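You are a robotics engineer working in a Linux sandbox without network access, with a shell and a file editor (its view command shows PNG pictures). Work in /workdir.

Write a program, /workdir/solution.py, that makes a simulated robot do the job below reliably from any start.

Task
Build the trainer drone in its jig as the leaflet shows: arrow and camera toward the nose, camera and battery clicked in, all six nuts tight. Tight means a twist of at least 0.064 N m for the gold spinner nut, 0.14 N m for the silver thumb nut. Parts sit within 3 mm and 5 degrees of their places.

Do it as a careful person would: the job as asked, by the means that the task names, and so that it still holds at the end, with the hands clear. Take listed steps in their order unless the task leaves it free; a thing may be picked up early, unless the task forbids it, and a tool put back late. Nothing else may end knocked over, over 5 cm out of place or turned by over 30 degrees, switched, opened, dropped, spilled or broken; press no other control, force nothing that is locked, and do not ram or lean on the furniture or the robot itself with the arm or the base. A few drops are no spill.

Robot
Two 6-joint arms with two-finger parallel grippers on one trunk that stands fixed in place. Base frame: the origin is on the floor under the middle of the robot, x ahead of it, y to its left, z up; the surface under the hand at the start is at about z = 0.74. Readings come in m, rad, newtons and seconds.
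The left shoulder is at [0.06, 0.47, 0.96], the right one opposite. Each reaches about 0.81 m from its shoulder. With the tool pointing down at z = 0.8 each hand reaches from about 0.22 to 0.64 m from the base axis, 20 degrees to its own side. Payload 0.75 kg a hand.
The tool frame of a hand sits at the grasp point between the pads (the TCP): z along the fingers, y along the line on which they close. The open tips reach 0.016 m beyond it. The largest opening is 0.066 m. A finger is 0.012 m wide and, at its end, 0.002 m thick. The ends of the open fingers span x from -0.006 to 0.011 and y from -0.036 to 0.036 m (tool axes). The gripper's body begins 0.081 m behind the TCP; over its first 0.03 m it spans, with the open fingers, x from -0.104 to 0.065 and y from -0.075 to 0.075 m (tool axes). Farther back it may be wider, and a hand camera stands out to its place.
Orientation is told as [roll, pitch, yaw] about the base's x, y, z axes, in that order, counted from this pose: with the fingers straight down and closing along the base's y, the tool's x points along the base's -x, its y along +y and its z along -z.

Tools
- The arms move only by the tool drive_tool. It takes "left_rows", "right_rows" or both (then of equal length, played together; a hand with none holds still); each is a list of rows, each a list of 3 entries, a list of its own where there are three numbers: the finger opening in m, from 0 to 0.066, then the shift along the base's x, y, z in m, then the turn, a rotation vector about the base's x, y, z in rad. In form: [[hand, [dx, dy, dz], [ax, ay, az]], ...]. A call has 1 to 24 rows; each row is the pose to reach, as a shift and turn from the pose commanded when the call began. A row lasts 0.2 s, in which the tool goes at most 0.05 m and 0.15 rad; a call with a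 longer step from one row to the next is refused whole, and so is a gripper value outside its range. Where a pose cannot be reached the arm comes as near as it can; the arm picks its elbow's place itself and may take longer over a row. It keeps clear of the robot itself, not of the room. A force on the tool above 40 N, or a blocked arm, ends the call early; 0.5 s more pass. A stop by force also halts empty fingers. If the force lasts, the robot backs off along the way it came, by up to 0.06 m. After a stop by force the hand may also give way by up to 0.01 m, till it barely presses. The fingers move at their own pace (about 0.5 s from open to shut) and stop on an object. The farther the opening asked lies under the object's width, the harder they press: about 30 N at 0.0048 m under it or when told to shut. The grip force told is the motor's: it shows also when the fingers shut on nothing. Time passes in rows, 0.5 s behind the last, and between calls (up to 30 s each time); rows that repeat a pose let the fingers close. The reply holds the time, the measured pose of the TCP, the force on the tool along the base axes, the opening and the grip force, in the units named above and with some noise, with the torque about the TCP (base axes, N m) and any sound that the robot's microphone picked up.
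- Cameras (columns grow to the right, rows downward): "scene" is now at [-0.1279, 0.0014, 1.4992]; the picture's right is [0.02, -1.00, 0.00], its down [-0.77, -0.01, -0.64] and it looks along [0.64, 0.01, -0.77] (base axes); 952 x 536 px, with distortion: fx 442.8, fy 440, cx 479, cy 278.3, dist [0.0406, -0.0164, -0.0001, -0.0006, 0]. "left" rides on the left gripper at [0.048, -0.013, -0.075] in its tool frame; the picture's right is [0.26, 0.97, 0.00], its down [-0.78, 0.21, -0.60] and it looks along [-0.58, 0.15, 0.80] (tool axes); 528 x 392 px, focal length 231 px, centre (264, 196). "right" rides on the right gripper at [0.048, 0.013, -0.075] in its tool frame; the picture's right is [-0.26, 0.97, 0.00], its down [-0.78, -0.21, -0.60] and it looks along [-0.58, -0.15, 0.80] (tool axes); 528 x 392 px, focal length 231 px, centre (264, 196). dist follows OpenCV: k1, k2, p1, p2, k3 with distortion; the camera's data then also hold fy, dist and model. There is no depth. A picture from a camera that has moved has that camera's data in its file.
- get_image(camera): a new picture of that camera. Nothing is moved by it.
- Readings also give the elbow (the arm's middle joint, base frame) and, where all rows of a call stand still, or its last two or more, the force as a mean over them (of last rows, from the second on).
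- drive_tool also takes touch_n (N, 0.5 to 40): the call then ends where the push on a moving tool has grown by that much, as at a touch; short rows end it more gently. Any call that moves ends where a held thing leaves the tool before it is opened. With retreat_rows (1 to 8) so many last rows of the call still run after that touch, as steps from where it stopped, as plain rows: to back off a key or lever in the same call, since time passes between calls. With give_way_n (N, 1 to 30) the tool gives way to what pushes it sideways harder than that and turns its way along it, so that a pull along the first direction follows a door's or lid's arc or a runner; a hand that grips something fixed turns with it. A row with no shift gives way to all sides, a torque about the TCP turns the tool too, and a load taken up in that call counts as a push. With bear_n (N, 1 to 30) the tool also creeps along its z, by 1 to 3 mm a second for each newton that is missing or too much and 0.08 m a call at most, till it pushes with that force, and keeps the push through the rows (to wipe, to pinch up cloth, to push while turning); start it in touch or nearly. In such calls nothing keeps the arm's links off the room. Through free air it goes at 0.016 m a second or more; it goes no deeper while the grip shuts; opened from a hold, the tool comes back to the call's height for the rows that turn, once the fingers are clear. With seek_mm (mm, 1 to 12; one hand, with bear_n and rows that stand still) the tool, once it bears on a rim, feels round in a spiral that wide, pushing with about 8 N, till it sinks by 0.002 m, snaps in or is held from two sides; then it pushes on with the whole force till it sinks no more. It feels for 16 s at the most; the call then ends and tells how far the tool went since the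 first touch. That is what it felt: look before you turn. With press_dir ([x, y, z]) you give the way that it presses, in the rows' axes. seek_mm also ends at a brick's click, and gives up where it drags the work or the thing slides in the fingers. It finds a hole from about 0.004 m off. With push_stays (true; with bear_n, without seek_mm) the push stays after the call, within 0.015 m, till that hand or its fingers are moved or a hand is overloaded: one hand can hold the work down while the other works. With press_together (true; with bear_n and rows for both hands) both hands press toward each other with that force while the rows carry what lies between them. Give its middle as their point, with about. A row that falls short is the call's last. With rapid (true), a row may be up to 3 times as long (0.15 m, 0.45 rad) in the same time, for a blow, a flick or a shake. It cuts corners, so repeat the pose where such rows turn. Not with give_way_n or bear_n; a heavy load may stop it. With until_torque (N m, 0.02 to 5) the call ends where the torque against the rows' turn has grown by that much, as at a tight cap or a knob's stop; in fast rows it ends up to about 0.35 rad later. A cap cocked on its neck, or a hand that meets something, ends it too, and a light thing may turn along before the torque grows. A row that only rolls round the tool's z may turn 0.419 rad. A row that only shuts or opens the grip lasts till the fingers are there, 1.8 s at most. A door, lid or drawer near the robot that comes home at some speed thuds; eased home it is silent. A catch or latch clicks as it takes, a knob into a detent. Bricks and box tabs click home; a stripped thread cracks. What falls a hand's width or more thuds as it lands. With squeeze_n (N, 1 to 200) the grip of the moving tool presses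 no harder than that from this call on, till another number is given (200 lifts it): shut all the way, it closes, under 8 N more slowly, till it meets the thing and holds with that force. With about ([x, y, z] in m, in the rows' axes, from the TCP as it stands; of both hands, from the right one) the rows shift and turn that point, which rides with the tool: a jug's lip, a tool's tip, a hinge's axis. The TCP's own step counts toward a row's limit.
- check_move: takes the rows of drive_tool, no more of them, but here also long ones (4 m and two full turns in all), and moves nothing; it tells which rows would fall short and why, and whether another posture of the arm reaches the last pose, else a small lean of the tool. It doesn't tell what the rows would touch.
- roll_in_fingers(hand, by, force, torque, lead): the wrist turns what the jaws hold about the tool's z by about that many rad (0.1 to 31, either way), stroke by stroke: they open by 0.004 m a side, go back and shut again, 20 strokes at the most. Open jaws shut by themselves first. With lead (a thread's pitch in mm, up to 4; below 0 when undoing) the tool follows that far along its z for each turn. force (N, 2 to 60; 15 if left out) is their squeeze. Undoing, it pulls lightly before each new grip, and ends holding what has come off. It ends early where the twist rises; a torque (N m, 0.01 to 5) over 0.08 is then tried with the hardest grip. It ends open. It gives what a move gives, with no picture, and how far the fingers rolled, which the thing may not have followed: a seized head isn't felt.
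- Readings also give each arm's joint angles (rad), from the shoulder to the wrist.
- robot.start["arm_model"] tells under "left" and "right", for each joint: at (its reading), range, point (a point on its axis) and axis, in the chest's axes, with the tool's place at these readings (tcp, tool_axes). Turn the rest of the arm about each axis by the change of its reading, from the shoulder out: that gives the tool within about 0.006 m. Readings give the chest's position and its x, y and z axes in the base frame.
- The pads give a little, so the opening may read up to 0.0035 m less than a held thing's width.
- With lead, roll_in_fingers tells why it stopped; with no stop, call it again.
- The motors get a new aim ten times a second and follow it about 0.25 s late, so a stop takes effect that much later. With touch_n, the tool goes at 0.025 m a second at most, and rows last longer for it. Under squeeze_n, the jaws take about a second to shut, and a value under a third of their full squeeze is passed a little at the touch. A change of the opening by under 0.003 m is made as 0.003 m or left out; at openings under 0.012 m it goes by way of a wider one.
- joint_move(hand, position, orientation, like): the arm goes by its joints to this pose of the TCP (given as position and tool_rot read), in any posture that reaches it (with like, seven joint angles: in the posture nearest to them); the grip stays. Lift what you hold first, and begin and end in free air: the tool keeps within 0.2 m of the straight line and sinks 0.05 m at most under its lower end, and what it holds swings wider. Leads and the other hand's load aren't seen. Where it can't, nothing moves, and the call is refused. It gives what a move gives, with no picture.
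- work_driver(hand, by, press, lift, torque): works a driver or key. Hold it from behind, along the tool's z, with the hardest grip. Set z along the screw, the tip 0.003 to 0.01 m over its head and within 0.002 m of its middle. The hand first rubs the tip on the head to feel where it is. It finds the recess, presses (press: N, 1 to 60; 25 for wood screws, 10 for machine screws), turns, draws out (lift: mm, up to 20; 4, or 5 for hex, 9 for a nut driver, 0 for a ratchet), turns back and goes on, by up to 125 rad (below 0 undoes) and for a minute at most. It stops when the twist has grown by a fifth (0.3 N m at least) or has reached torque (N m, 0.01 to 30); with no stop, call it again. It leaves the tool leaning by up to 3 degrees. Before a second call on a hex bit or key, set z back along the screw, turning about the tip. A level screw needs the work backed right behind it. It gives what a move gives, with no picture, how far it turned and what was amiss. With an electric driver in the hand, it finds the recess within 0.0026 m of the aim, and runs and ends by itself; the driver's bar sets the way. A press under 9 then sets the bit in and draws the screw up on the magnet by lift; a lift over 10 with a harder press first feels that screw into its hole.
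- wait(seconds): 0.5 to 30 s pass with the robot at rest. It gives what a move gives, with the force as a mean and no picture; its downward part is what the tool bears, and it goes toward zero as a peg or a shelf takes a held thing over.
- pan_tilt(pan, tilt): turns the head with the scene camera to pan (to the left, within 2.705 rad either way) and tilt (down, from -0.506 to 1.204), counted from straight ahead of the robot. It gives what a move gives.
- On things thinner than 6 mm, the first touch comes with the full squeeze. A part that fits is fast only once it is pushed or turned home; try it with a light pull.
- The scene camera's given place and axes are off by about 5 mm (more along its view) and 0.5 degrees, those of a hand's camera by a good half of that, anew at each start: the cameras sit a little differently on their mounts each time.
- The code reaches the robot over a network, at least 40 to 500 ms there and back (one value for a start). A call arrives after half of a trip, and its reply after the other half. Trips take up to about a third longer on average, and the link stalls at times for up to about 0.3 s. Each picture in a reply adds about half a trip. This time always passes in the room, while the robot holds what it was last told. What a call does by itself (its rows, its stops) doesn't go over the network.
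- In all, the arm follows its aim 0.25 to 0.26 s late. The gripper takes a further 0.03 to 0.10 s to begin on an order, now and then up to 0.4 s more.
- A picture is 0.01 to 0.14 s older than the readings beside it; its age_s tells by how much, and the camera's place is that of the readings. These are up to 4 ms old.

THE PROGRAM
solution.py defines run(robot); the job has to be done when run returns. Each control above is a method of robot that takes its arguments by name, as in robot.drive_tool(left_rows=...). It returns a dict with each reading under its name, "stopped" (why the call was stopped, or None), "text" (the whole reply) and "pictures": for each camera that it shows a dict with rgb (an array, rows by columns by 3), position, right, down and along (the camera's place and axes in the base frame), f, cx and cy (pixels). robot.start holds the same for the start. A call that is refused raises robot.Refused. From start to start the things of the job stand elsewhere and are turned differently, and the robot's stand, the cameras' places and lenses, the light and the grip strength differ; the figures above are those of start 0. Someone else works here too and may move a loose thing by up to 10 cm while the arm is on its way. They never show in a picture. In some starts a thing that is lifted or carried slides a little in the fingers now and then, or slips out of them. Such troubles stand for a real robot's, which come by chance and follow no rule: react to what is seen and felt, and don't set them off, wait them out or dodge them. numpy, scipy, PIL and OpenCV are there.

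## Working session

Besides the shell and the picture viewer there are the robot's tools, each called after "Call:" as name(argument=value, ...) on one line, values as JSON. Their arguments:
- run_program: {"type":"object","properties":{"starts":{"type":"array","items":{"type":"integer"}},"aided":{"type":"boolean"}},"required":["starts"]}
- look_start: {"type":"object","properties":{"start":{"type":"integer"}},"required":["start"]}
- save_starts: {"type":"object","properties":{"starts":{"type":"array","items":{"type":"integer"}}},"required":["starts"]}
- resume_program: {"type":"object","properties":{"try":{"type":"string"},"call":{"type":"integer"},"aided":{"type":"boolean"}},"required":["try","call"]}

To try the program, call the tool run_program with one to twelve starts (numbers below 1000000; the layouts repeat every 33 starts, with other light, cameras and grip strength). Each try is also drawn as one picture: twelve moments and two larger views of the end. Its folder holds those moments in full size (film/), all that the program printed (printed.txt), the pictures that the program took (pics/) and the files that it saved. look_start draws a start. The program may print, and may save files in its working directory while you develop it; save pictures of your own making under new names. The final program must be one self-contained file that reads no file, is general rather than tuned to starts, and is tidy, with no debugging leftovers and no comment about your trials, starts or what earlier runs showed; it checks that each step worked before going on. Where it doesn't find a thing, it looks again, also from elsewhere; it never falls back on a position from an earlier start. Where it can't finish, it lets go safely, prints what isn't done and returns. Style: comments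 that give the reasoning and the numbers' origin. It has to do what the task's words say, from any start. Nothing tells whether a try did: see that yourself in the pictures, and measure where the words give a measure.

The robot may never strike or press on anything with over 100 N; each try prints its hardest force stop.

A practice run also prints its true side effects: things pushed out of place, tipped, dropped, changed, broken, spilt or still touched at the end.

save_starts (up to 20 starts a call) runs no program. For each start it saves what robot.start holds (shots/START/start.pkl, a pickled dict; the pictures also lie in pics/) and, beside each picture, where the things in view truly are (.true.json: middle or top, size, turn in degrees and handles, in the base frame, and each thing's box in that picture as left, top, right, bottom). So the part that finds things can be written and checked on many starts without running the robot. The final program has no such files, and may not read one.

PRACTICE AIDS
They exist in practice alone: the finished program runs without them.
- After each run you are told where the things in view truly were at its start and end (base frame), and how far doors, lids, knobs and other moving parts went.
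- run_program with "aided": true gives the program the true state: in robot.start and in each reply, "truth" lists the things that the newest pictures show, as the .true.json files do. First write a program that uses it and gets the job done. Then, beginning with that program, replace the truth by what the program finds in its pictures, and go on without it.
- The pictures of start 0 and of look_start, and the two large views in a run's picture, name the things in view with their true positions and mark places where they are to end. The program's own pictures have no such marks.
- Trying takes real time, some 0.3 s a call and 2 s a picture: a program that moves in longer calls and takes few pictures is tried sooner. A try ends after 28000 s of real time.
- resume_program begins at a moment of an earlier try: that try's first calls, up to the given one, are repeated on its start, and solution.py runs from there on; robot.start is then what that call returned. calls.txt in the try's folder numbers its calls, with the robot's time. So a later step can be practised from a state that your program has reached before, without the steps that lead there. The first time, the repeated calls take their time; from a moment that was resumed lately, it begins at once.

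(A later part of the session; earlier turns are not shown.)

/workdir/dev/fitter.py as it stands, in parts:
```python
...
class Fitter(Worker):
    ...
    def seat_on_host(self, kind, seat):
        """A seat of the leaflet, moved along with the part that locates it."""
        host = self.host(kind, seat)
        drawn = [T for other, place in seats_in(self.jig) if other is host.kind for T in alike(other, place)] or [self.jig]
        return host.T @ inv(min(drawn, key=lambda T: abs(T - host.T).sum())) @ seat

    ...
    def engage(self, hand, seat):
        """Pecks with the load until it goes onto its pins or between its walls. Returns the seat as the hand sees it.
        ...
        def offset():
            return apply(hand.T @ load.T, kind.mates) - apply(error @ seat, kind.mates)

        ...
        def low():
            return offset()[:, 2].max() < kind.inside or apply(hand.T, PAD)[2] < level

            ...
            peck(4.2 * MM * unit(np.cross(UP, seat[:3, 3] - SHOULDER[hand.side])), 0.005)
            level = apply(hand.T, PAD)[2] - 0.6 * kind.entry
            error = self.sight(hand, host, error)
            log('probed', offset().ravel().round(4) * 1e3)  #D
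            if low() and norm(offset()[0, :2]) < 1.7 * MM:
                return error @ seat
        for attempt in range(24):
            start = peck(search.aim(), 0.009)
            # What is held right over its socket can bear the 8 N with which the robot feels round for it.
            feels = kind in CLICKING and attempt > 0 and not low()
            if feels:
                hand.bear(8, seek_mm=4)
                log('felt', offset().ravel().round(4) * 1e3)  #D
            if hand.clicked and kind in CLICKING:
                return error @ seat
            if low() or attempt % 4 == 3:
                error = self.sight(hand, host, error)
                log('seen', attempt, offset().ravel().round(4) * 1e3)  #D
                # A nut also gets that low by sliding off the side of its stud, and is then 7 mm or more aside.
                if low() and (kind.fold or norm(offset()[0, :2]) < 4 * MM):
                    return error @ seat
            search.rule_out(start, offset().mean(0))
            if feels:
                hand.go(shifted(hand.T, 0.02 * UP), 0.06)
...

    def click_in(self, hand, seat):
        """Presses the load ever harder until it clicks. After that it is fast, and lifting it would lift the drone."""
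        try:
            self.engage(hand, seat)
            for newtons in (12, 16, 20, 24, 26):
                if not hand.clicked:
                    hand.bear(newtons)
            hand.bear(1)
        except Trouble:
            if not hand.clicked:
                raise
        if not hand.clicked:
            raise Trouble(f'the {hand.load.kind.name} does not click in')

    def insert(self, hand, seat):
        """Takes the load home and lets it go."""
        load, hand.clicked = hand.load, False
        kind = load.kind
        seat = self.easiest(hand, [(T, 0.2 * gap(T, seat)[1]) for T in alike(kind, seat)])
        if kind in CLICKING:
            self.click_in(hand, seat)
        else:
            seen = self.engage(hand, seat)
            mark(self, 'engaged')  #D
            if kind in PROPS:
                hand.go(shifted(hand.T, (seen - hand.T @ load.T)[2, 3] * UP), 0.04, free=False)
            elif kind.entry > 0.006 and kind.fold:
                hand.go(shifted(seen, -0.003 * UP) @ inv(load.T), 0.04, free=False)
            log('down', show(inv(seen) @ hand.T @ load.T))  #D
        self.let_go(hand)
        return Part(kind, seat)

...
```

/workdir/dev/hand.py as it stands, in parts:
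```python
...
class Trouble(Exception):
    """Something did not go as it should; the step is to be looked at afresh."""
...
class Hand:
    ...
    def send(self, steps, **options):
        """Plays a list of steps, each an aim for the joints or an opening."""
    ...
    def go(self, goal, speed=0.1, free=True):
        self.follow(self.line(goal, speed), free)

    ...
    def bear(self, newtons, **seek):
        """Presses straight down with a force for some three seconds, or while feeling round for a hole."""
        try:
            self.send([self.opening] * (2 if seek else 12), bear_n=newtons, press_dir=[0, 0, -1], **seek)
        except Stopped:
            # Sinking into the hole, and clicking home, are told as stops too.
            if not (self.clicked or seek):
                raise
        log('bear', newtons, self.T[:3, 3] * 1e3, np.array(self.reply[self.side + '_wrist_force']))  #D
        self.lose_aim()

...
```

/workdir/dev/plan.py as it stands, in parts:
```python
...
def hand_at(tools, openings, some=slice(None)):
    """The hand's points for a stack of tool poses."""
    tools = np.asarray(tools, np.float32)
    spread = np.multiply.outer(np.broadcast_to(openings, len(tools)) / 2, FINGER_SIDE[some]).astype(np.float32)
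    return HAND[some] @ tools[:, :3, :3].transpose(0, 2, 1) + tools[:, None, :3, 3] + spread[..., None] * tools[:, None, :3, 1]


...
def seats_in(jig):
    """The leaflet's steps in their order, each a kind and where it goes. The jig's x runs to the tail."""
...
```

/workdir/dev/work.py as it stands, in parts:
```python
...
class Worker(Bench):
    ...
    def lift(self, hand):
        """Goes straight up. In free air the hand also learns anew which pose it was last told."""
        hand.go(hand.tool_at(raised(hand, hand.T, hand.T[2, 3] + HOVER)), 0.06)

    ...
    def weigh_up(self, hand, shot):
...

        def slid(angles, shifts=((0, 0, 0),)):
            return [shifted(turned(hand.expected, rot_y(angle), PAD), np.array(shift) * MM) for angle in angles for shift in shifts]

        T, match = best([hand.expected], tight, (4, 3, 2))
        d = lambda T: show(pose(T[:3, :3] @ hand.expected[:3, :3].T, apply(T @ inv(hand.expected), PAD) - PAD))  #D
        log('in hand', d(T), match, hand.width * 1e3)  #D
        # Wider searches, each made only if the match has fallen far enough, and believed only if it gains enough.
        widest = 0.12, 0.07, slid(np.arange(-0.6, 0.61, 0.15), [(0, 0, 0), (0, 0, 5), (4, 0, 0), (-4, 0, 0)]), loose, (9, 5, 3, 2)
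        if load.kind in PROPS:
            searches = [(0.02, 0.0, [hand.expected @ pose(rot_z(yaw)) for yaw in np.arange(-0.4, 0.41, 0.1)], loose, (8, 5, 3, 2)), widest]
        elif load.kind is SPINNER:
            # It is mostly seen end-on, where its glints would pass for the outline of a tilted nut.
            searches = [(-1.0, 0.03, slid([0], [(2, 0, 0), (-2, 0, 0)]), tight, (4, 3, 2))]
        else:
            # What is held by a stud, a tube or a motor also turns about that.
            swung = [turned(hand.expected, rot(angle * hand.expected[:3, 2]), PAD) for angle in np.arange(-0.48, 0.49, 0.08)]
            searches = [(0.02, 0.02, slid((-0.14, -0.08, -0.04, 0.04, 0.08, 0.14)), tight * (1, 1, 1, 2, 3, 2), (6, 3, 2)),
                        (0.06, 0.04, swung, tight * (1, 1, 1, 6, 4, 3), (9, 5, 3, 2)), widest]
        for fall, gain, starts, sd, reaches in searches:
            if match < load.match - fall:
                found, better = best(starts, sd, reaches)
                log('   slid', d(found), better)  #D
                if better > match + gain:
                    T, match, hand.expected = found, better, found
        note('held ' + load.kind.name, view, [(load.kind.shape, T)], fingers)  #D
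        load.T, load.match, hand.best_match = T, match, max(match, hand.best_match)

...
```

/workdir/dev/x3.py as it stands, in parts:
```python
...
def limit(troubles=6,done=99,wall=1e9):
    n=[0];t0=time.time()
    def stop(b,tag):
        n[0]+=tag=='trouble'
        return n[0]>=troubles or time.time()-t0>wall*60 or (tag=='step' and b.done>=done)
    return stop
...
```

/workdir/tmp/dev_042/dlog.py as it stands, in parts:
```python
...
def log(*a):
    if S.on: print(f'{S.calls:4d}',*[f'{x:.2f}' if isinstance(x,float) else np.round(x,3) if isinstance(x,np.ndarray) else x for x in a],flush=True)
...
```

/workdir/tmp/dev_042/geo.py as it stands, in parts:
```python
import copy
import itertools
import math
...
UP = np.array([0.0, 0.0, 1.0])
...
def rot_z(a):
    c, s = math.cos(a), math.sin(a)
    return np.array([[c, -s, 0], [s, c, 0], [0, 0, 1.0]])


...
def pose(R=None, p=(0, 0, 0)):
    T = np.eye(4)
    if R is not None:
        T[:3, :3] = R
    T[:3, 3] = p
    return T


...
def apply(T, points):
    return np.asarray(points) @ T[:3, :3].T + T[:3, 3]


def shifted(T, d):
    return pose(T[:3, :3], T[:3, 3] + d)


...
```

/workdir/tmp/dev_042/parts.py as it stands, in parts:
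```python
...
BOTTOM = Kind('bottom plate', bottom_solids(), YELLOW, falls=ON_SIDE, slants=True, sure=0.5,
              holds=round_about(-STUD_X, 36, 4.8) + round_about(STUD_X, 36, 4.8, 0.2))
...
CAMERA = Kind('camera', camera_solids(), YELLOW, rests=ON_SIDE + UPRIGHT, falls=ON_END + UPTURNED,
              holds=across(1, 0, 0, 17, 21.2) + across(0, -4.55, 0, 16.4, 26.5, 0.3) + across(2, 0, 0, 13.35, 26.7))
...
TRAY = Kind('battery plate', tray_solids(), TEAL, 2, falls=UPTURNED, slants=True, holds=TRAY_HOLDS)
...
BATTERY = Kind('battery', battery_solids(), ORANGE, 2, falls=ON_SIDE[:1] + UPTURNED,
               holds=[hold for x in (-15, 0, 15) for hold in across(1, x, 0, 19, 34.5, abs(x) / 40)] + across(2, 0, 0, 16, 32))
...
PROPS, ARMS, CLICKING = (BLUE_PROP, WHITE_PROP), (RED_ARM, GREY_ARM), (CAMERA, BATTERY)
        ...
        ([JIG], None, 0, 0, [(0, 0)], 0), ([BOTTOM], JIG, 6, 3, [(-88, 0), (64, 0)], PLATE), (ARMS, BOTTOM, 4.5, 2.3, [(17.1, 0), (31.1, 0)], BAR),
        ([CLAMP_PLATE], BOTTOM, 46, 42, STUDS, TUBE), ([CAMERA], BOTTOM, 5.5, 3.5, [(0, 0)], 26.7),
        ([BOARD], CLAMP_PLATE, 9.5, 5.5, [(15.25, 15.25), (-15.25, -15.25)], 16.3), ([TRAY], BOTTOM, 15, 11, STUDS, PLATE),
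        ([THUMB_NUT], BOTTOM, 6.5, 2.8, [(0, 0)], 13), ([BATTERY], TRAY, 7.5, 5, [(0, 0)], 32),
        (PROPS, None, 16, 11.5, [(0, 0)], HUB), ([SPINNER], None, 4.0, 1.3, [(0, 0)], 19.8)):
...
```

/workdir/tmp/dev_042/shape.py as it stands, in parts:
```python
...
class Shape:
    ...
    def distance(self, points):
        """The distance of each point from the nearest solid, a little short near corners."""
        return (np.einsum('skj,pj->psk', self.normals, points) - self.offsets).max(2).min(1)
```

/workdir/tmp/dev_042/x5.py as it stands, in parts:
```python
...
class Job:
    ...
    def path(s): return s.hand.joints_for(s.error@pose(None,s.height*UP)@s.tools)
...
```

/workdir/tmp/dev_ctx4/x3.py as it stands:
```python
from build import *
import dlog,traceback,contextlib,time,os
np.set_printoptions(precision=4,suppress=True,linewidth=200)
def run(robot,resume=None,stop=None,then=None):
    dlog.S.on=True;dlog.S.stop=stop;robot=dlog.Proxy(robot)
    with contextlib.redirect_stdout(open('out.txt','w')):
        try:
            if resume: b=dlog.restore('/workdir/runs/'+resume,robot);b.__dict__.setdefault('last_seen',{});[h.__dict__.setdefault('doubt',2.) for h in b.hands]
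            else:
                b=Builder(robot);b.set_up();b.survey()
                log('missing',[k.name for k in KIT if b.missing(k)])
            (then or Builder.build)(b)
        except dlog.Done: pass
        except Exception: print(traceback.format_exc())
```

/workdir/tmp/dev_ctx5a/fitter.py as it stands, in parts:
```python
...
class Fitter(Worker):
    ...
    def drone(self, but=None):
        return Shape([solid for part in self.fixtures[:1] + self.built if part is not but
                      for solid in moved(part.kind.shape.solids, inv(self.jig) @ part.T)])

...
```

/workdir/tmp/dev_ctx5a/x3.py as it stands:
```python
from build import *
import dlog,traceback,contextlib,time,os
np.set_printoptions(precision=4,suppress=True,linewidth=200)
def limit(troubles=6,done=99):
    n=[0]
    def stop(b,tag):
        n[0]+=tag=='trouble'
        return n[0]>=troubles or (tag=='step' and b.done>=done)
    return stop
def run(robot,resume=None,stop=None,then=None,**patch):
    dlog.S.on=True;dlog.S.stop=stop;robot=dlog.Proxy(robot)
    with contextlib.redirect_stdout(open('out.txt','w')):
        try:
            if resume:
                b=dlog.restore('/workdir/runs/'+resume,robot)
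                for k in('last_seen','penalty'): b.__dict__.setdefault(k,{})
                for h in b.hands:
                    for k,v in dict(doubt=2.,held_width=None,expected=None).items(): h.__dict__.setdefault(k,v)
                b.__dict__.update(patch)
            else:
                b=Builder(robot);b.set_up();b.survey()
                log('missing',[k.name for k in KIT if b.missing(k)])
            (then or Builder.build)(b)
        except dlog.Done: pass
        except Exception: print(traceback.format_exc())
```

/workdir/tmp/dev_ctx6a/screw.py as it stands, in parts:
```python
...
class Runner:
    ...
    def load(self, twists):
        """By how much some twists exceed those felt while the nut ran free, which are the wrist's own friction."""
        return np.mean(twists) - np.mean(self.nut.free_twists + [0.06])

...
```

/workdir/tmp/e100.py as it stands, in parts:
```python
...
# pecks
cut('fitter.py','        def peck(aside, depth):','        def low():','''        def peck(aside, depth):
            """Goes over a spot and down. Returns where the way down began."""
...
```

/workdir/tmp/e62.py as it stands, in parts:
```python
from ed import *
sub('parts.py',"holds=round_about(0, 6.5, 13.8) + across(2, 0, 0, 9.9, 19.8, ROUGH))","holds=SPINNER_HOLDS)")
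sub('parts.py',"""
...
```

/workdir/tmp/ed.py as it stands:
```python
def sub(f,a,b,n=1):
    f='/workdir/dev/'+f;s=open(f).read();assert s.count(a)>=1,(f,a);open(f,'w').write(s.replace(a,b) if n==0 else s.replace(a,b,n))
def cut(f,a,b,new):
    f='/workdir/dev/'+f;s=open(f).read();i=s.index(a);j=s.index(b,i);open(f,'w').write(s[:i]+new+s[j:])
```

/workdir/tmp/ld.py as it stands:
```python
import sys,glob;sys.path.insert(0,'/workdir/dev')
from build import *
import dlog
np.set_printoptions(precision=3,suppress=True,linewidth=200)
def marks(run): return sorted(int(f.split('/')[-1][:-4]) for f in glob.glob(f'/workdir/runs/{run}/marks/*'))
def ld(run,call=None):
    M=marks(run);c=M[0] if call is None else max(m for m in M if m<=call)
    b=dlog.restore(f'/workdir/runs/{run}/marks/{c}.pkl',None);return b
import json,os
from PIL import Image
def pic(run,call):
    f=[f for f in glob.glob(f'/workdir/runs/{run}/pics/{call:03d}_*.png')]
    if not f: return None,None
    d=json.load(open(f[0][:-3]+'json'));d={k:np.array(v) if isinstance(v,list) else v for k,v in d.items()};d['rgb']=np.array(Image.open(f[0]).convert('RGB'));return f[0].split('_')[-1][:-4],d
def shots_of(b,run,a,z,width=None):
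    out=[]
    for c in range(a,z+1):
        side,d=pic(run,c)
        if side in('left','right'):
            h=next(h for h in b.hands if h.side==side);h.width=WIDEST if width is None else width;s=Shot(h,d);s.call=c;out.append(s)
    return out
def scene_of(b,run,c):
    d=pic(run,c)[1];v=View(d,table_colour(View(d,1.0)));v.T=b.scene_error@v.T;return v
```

```bash
cd /workdir/tmp; python - <<'E'
from ed import *
cut('work.py',"        widest = 0.12, 0.07,","        else:\n            # What is held by a stud",'''        wide = slid(np.arange(-0.6, 0.61, 0.15), [(0, 0, 0), (0, 0, 5), (4, 0, 0), (-4, 0, 0)]), loose, (9, 5, 3, 2)
        if load.kind in PROPS:
            searches = [(0.02, 0.0, [hand.expected @ pose(rot_z(yaw)) for yaw in np.arange(-0.4, 0.41, 0.1)], loose, (8, 5, 3, 2)),
                        (0.12, 0.07, *wide)]
        elif load.kind.shape.radius < 0.045:
            # A small part shifts but hardly turns, while its glints and round edges would pass for those of a tilted one.
            searches = [(-1.0, 0.04, slid([0], [(2, 0, 0), (-2, 0, 0), (4, 0, 0), (-4, 0, 0), (0, 0, 3)]), tight, (4, 3, 2)),
                        (0.2 if load.kind.fold else 0.3, 0.2, *wide)]
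''')
sub('work.py',"(9, 5, 3, 2)), widest]","(9, 5, 3, 2)), (0.12, 0.12, *wide)]")
sub('work.py',"if better > match + gain:","if better > max(match + gain, 0.4):")
sub('fitter.py',"feels = kind in CLICKING and attempt > 0 and not low()","feels = kind in CLICKING and attempt > 2 and attempt % 2 and not low()")
E
grep -n "def weigh_up" -A42 ../dev/work.py | tail -28
cat > t95.py <<'E'
from ld import *
import re
for r in sys.argv[1:]:
  for run in sorted(glob.glob(f'/workdir/runs/{r}*')):
    run=run.split('/')[-1];L=open(f'/workdir/runs/{run}/out.txt').read().split('\n')
    for i,l in enumerate(L):
        if 'move camera' in l and 'True' in l:
            rest=L[i+1:];end=next(k for k,x in enumerate(rest) if 'TROUBLE' in x or 'snap' in x or 'END' in x)
            held=[x for x in rest[:end] if 'MARK held' in x]
            if not held: continue
            pk=[[float(v) for v in re.findall(r'-?\d+\.\d*',x.split('[')[-1].split(']')[0])] for x in rest[:end] if ' peck ' in x]
            b=ld(run,int(held[0].split()[0]));hand=next(h for h in b.hands if h.load);kind,seat=seats_in(b.jig)[6];seat=b.seat_on_host(kind,seat)
            o=[]
            for z in (7,0):
                tool=shifted(seat,z*MM*UP)@inv(hand.load.T);P=hand_at([tool],hand.width)[0]
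                d=[(p.kind.shape.distance(apply(inv(p.T),P)).min()*1e3,p.kind.name[:5]) for p in b.built];o.append('%.1f %s'%min(d))
            print(run,hand.side,'tool z',tool[:3,2].round(2),o,len(pk),np.median(pk,0).round(1),(tool[:3,3]-SHOULDER[hand.side]).round(2))
E
python t95.py 041 042
```

```text
239-        T, match = best([hand.expected], tight, (4, 3, 2))
240-        d = lambda T: show(pose(T[:3, :3] @ hand.expected[:3, :3].T, apply(T @ inv(hand.expected), PAD) - PAD))  #D
241-        log('in hand', d(T), match, hand.width * 1e3)  #D
242-        # Wider searches, each made only if the match has fallen far enough, and believed only if it gains enough.
243-        wide = slid(np.arange(-0.6, 0.61, 0.15), [(0, 0, 0), (0, 0, 5), (4, 0, 0), (-4, 0, 0)]), loose, (9, 5, 3, 2)
244-        if load.kind in PROPS:
245-            searches = [(0.02, 0.0, [hand.expected @ pose(rot_z(yaw)) for yaw in np.arange(-0.4, 0.41, 0.1)], loose, (8, 5, 3, 2)),
246-                        (0.12, 0.07, *wide)]
247-        elif load.kind.shape.radius < 0.045:
248-            # A small part shifts but hardly turns, while its glints and round edges would pass for those of a tilted one.
249-            searches = [(-1.0, 0.04, slid([0], [(2, 0, 0), (-2, 0, 0), (4, 0, 0), (-4, 0, 0), (0, 0, 3)]), tight, (4, 3, 2)),
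250-                        (0.2 if load.kind.fold else 0.3, 0.2, *wide)]
251-        else:
252-            # What is held by a stud, a tube or a motor also turns about that.
253-            swung = [turned(hand.expected, rot(angle * hand.expected[:3, 2]), PAD) for angle in np.arange(-0.48, 0.49, 0.08)]
254-            searches = [(0.02, 0.02, slid((-0.14, -0.08, -0.04, 0.04, 0.08, 0.14)), tight * (1, 1, 1, 2, 3, 2), (6, 3, 2)),
255-                        (0.06, 0.04, swung, tight * (1, 1, 1, 6, 4, 3), (9, 5, 3, 2)), (0.12, 0.12, *wide)]
256-        for fall, gain, starts, sd, reaches in searches:
257-            if match < load.match - fall:
258-                found, better = best(starts, sd, reaches)
259-                log('   slid', d(found), better)  #D
260-                if better > max(match + gain, 0.4):
261-                    T, match, hand.expected = found, better, found
262-        note('held ' + load.kind.name, view, [(load.kind.shape, T)], fingers)  #D
263-        load.T, load.match, hand.best_match = T, match, max(match, hand.best_match)
264-
265-    def easiest(self, hand, places):
266-        """Of some places for the load, each a pose and a cost, the one that suits the way in which it is held."""
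041_start109 left tool z [ 0.21  0.   -0.98] ['14.0 clamp', '7.8 botto'] 4 [ 1.4 -1.1  3.8] [ 0.36 -0.46 -0.16]
041_start111 right tool z [ 0.22  0.   -0.97] ['12.6 clamp', '5.8 botto'] 1 [1.3 1.6 2. ] [ 0.36  0.37 -0.17]
041_start112 right tool z [ 0.38  0.03 -0.92] ['11.4 clamp', '10.4 clamp'] 1 [ 0.3 -0.4  2.2] [ 0.37  0.42 -0.16]
041_start112 right tool z [ 0.05 -0.01 -1.  ] ['10.8 clamp', '7.9 botto'] 1 [1.6 1.  0.7] [ 0.38  0.42 -0.16]
041_start114 left tool z [ 0.2   0.   -0.98] ['14.3 clamp', '7.7 botto'] 7 [ 1.8 -2.6  8.1] [ 0.36 -0.42 -0.16]
041_start115 right tool z [ 0.35 -0.   -0.94] ['13.7 clamp', '9.1 botto'] 2 [-0.1  2.1  3.4] [ 0.32  0.42 -0.16]
041_start116 left tool z [ 0.27 -0.02 -0.96] ['15.0 clamp', '8.9 botto'] 13 [ 1.6 -1.5  5.3] [ 0.36 -0.42 -0.16]
041_start117 left tool z [ 0.22 -0.   -0.98] ['14.6 clamp', '8.8 clamp'] 4 [ 0.6 -1.   3.8] [ 0.36 -0.42 -0.16]
041_start118 right tool z [ 0.21  0.   -0.98] ['13.2 clamp', '7.2 botto'] 24 [2.  0.3 3.9] [ 0.37  0.37 -0.16]
041_start118 right tool z [ 0.5   0.   -0.86] ['13.6 clamp', '6.7 botto'] 1 [0.9 0.8 0.2] [ 0.36  0.37 -0.17]
041_start119 right tool z [ 0.2  -0.   -0.98] ['13.4 clamp', '7.1 botto'] 3 [0.1 0.5 5.6] [ 0.37  0.36 -0.16]
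041_start120 left tool z [ 0.21 -0.   -0.98] ['12.9 clamp', '6.7 botto'] 1 [ 0.8 -1.4  3. ] [ 0.32 -0.47 -0.17]
042_start121 left tool z [ 0.22  0.   -0.98] ['12.5 clamp', '6.2 botto'] 1 [ 1.1 -2.2  3.4] [ 0.36 -0.42 -0.17]
042_start122 left tool z [ 0.22 -0.   -0.98] ['13.3 clamp', '8.4 clamp'] 4 [ 0.8 -0.2  6.3] [ 0.36 -0.32 -0.16]
042_start123 right tool z [ 0.39 -0.   -0.92] ['13.8 clamp', '7.8 botto'] 24 [0.7 1.  6.2] [ 0.36  0.47 -0.17]
042_start123 right tool z [ 0.38  0.01 -0.92] ['13.8 clamp', '6.8 botto'] 12 [0.6 0.8 6.3] [ 0.36  0.47 -0.17]
042_start124 right tool z [ 0.38  0.   -0.93] ['13.4 clamp', '6.6 botto'] 1 [0.8 1.  0.8] [ 0.36  0.47 -0.17]
042_start125 right tool z [ 0.21  0.   -0.98] ['14.1 clamp', '8.1 botto'] 1 [0.2 0.2 1.7] [ 0.31  0.47 -0.16]
042_start126 right tool z [ 0.21  0.01 -0.98] ['14.1 clamp', '8.1 botto'] 2 [1.3 1.  4.3] [ 0.36  0.37 -0.16]
042_start127 left tool z [ 0.41  0.   -0.91] ['13.2 botto', '6.2 botto'] 24 [ 1.6 -2.7  8.1] [ 0.41 -0.47 -0.17]
042_start127 left tool z [ 0.41  0.   -0.91] ['13.3 clamp', '6.5 botto'] 24 [ 1.9 -2.7  6.5] [ 0.41 -0.47 -0.17]
042_start127 left tool z [ 0.44  0.01 -0.9 ] ['14.0 clamp', '7.9 botto'] 2 [-0.1  0.8  3.2] [ 0.41 -0.47 -0.17]
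042_start128 right tool z [ 0.27  0.   -0.96] ['13.2 clamp', '6.6 botto'] 24 [1.2 1.4 6.1] [ 0.36  0.42 -0.17]
042_start129 left tool z [ 0.21 -0.   -0.98] ['13.3 clamp', '7.4 botto'] 18 [ 1.2 -1.4  7.5] [ 0.37 -0.42 -0.16]
042_start130 right tool z [ 0.21 -0.   -0.98] ['13.4 clamp', '7.6 botto'] 15 [2.  2.2 7.5] [ 0.37  0.32 -0.16]
042_start131 right tool z [ 0.21 -0.01 -0.98] ['13.2 clamp', '6.8 botto'] 22 [1.3 0.6 6.8] [ 0.36  0.37 -0.17]
042_start132 left tool z [ 0.58 -0.01 -0.81] ['14.3 botto', '7.3 botto'] 24 [ 1.5 -1.5  7.4] [ 0.36 -0.52 -0.17]
042_start132 left tool z [ 0.58 -0.   -0.81] ['13.7 botto', '6.7 botto'] 24 [ 0.9 -1.4  7.6] [ 0.36 -0.52 -0.17]
042_start132 left tool z [ 0.59 -0.01 -0.81] ['12.7 botto', '5.7 botto'] 6 [ 1.6 -1.8  7.3] [ 0.36 -0.52 -0.17]
```

```bash
cd /workdir/tmp; python - <<'E'
from ed import *
cut('fitter.py',"            # What is held right over its socket can bear","            if low() or attempt % 4 == 3:",'''            if kind in CLICKING and (low() or hand.clicked or attempt == 3):
                # What is held right over its socket can bear the 8 N with which the robot feels round for it.
                if not (low() or hand.clicked):
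                    hand.bear(8, seek_mm=4)
                    log('felt', offset().ravel().round(4) * 1e3)  #D
                return error @ seat
''')
sub('fitter.py','''            if feels:
                hand.go(shifted(hand.T, 0.02 * UP), 0.06)
''','')
cut('fitter.py',"    def click_in(self","    def insert(",'''    def click_in(self, hand, seat):
        """Presses the load ever harder until it clicks. After that it is fast, and lifting it would lift the drone."""
        for _ in range(3):
            try:
                self.engage(hand, seat)
            except Trouble:
                if not hand.clicked:
                    raise
            for newtons in (12, 16, 20, 24, 26):
                if not hand.clicked:
                    hand.bear(newtons)
            hand.bear(1)
            if hand.clicked:
                return
            self.lift(hand)
        raise Trouble(f'the {hand.load.kind.name} does not click in')

''')
cut('hand.py',"        try:\n            self.send([self.opening] * (2 if seek","        log('bear'",'''        # Sinking into a hole and clicking home are told as stops, and the joints' friction can pass for 40 N.
        with contextlib.suppress(Stopped):
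            self.send([self.opening] * (2 if seek else 12), bear_n=newtons, press_dir=[0, 0, -1], **seek)
''')
sub('parts.py',"([CAMERA], BOTTOM, 5.5, 3.5,","([CAMERA], BOTTOM, 5.5, 4.6,")
sub('parts.py',"([BATTERY], TRAY, 7.5, 5,","([BATTERY], TRAY, 7.5, 5.7,")
sub('geo.py',"import copy\n","import contextlib\nimport copy\n")
E
head -14 ../dev/geo.py; sed -n '/def engage/,/def click_in/p' ../dev/fitter.py | tail -42
```

```text
import contextlib
import copy
import itertools
import math

import cv2
import numpy as np
from scipy.optimize import least_squares
from scipy.spatial.transform import Rotation

from dlog import log, note, mark, show, truth  #D
MM = 0.001
UP = np.array([0.0, 0.0, 1.0])

                # A nut has so little play that the joints' slack is first taken up downward, in a move of its own.
                hand.follow(np.vstack([hand.line(above, 0.04), hand.line(near, 0.03, above)]))
                start = offset().mean(0)
                hand.go(below, 0.03, free=False)
            log('peck', aside[:2] * 1e3, (start * 1e3).round(1), offset().ravel().round(4) * 1e3, (apply(hand.T, PAD)[2] - level) * 1e3)  #D
            return start

        def low():
            return offset()[:, 2].max() < kind.inside or apply(hand.T, PAD)[2] < level

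        self.travel(hand, tool(kind.entry + 0.015))
        error = self.sight(hand, host, error)
        self.easiest(hand, [(seat, 0)])
        hand.go(tool(kind.entry + 0.004), 0.05)
        error = self.sight(hand, host, error)
        if not kind.fold:
            # A nut sinks by only a few millimetres, and once it is on, lifting it lifts the drone. So the height of the
            # stud's end is first felt with the nut's rim, sideways of the direction in which the soft arm slides.
            peck(4.2 * MM * unit(np.cross(UP, seat[:3, 3] - SHOULDER[hand.side])), 0.005)
            level = apply(hand.T, PAD)[2] - 0.6 * kind.entry
            error = self.sight(hand, host, error)
            log('probed', offset().ravel().round(4) * 1e3)  #D
            if low() and norm(offset()[0, :2]) < 1.7 * MM:
                return error @ seat
        for attempt in range(24):
            start = peck(search.aim(), 0.009)
            if kind in CLICKING and (low() or hand.clicked or attempt == 3):
                # What is held right over its socket can bear the 8 N with which the robot feels round for it.
                if not (low() or hand.clicked):
                    hand.bear(8, seek_mm=4)
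                    log('felt', offset().ravel().round(4) * 1e3)  #D
                return error @ seat
            if low() or attempt % 4 == 3:
                error = self.sight(hand, host, error)
                log('seen', attempt, offset().ravel().round(4) * 1e3)  #D
                # A nut also gets that low by sliding off the side of its stud, and is then 7 mm or more aside.
                if low() and (kind.fold or norm(offset()[0, :2]) < 4 * MM):
                    return error @ seat
            search.rule_out(start, offset().mean(0))
        raise Trouble(f'the {kind.name} does not go in')

    def click_in(self, hand, seat):
```

```bash
cd /workdir; cat > solution.py <<'E'
import sys;sys.path.insert(0,'/workdir/dev')
import x3
def run(robot): x3.run(robot,stop=x3.limit(22,99,85))
E
python -c "
import sys;sys.path.insert(0,'dev');import x3"; cp -r dev tmp/dev_049
```

```text
(no output)
```

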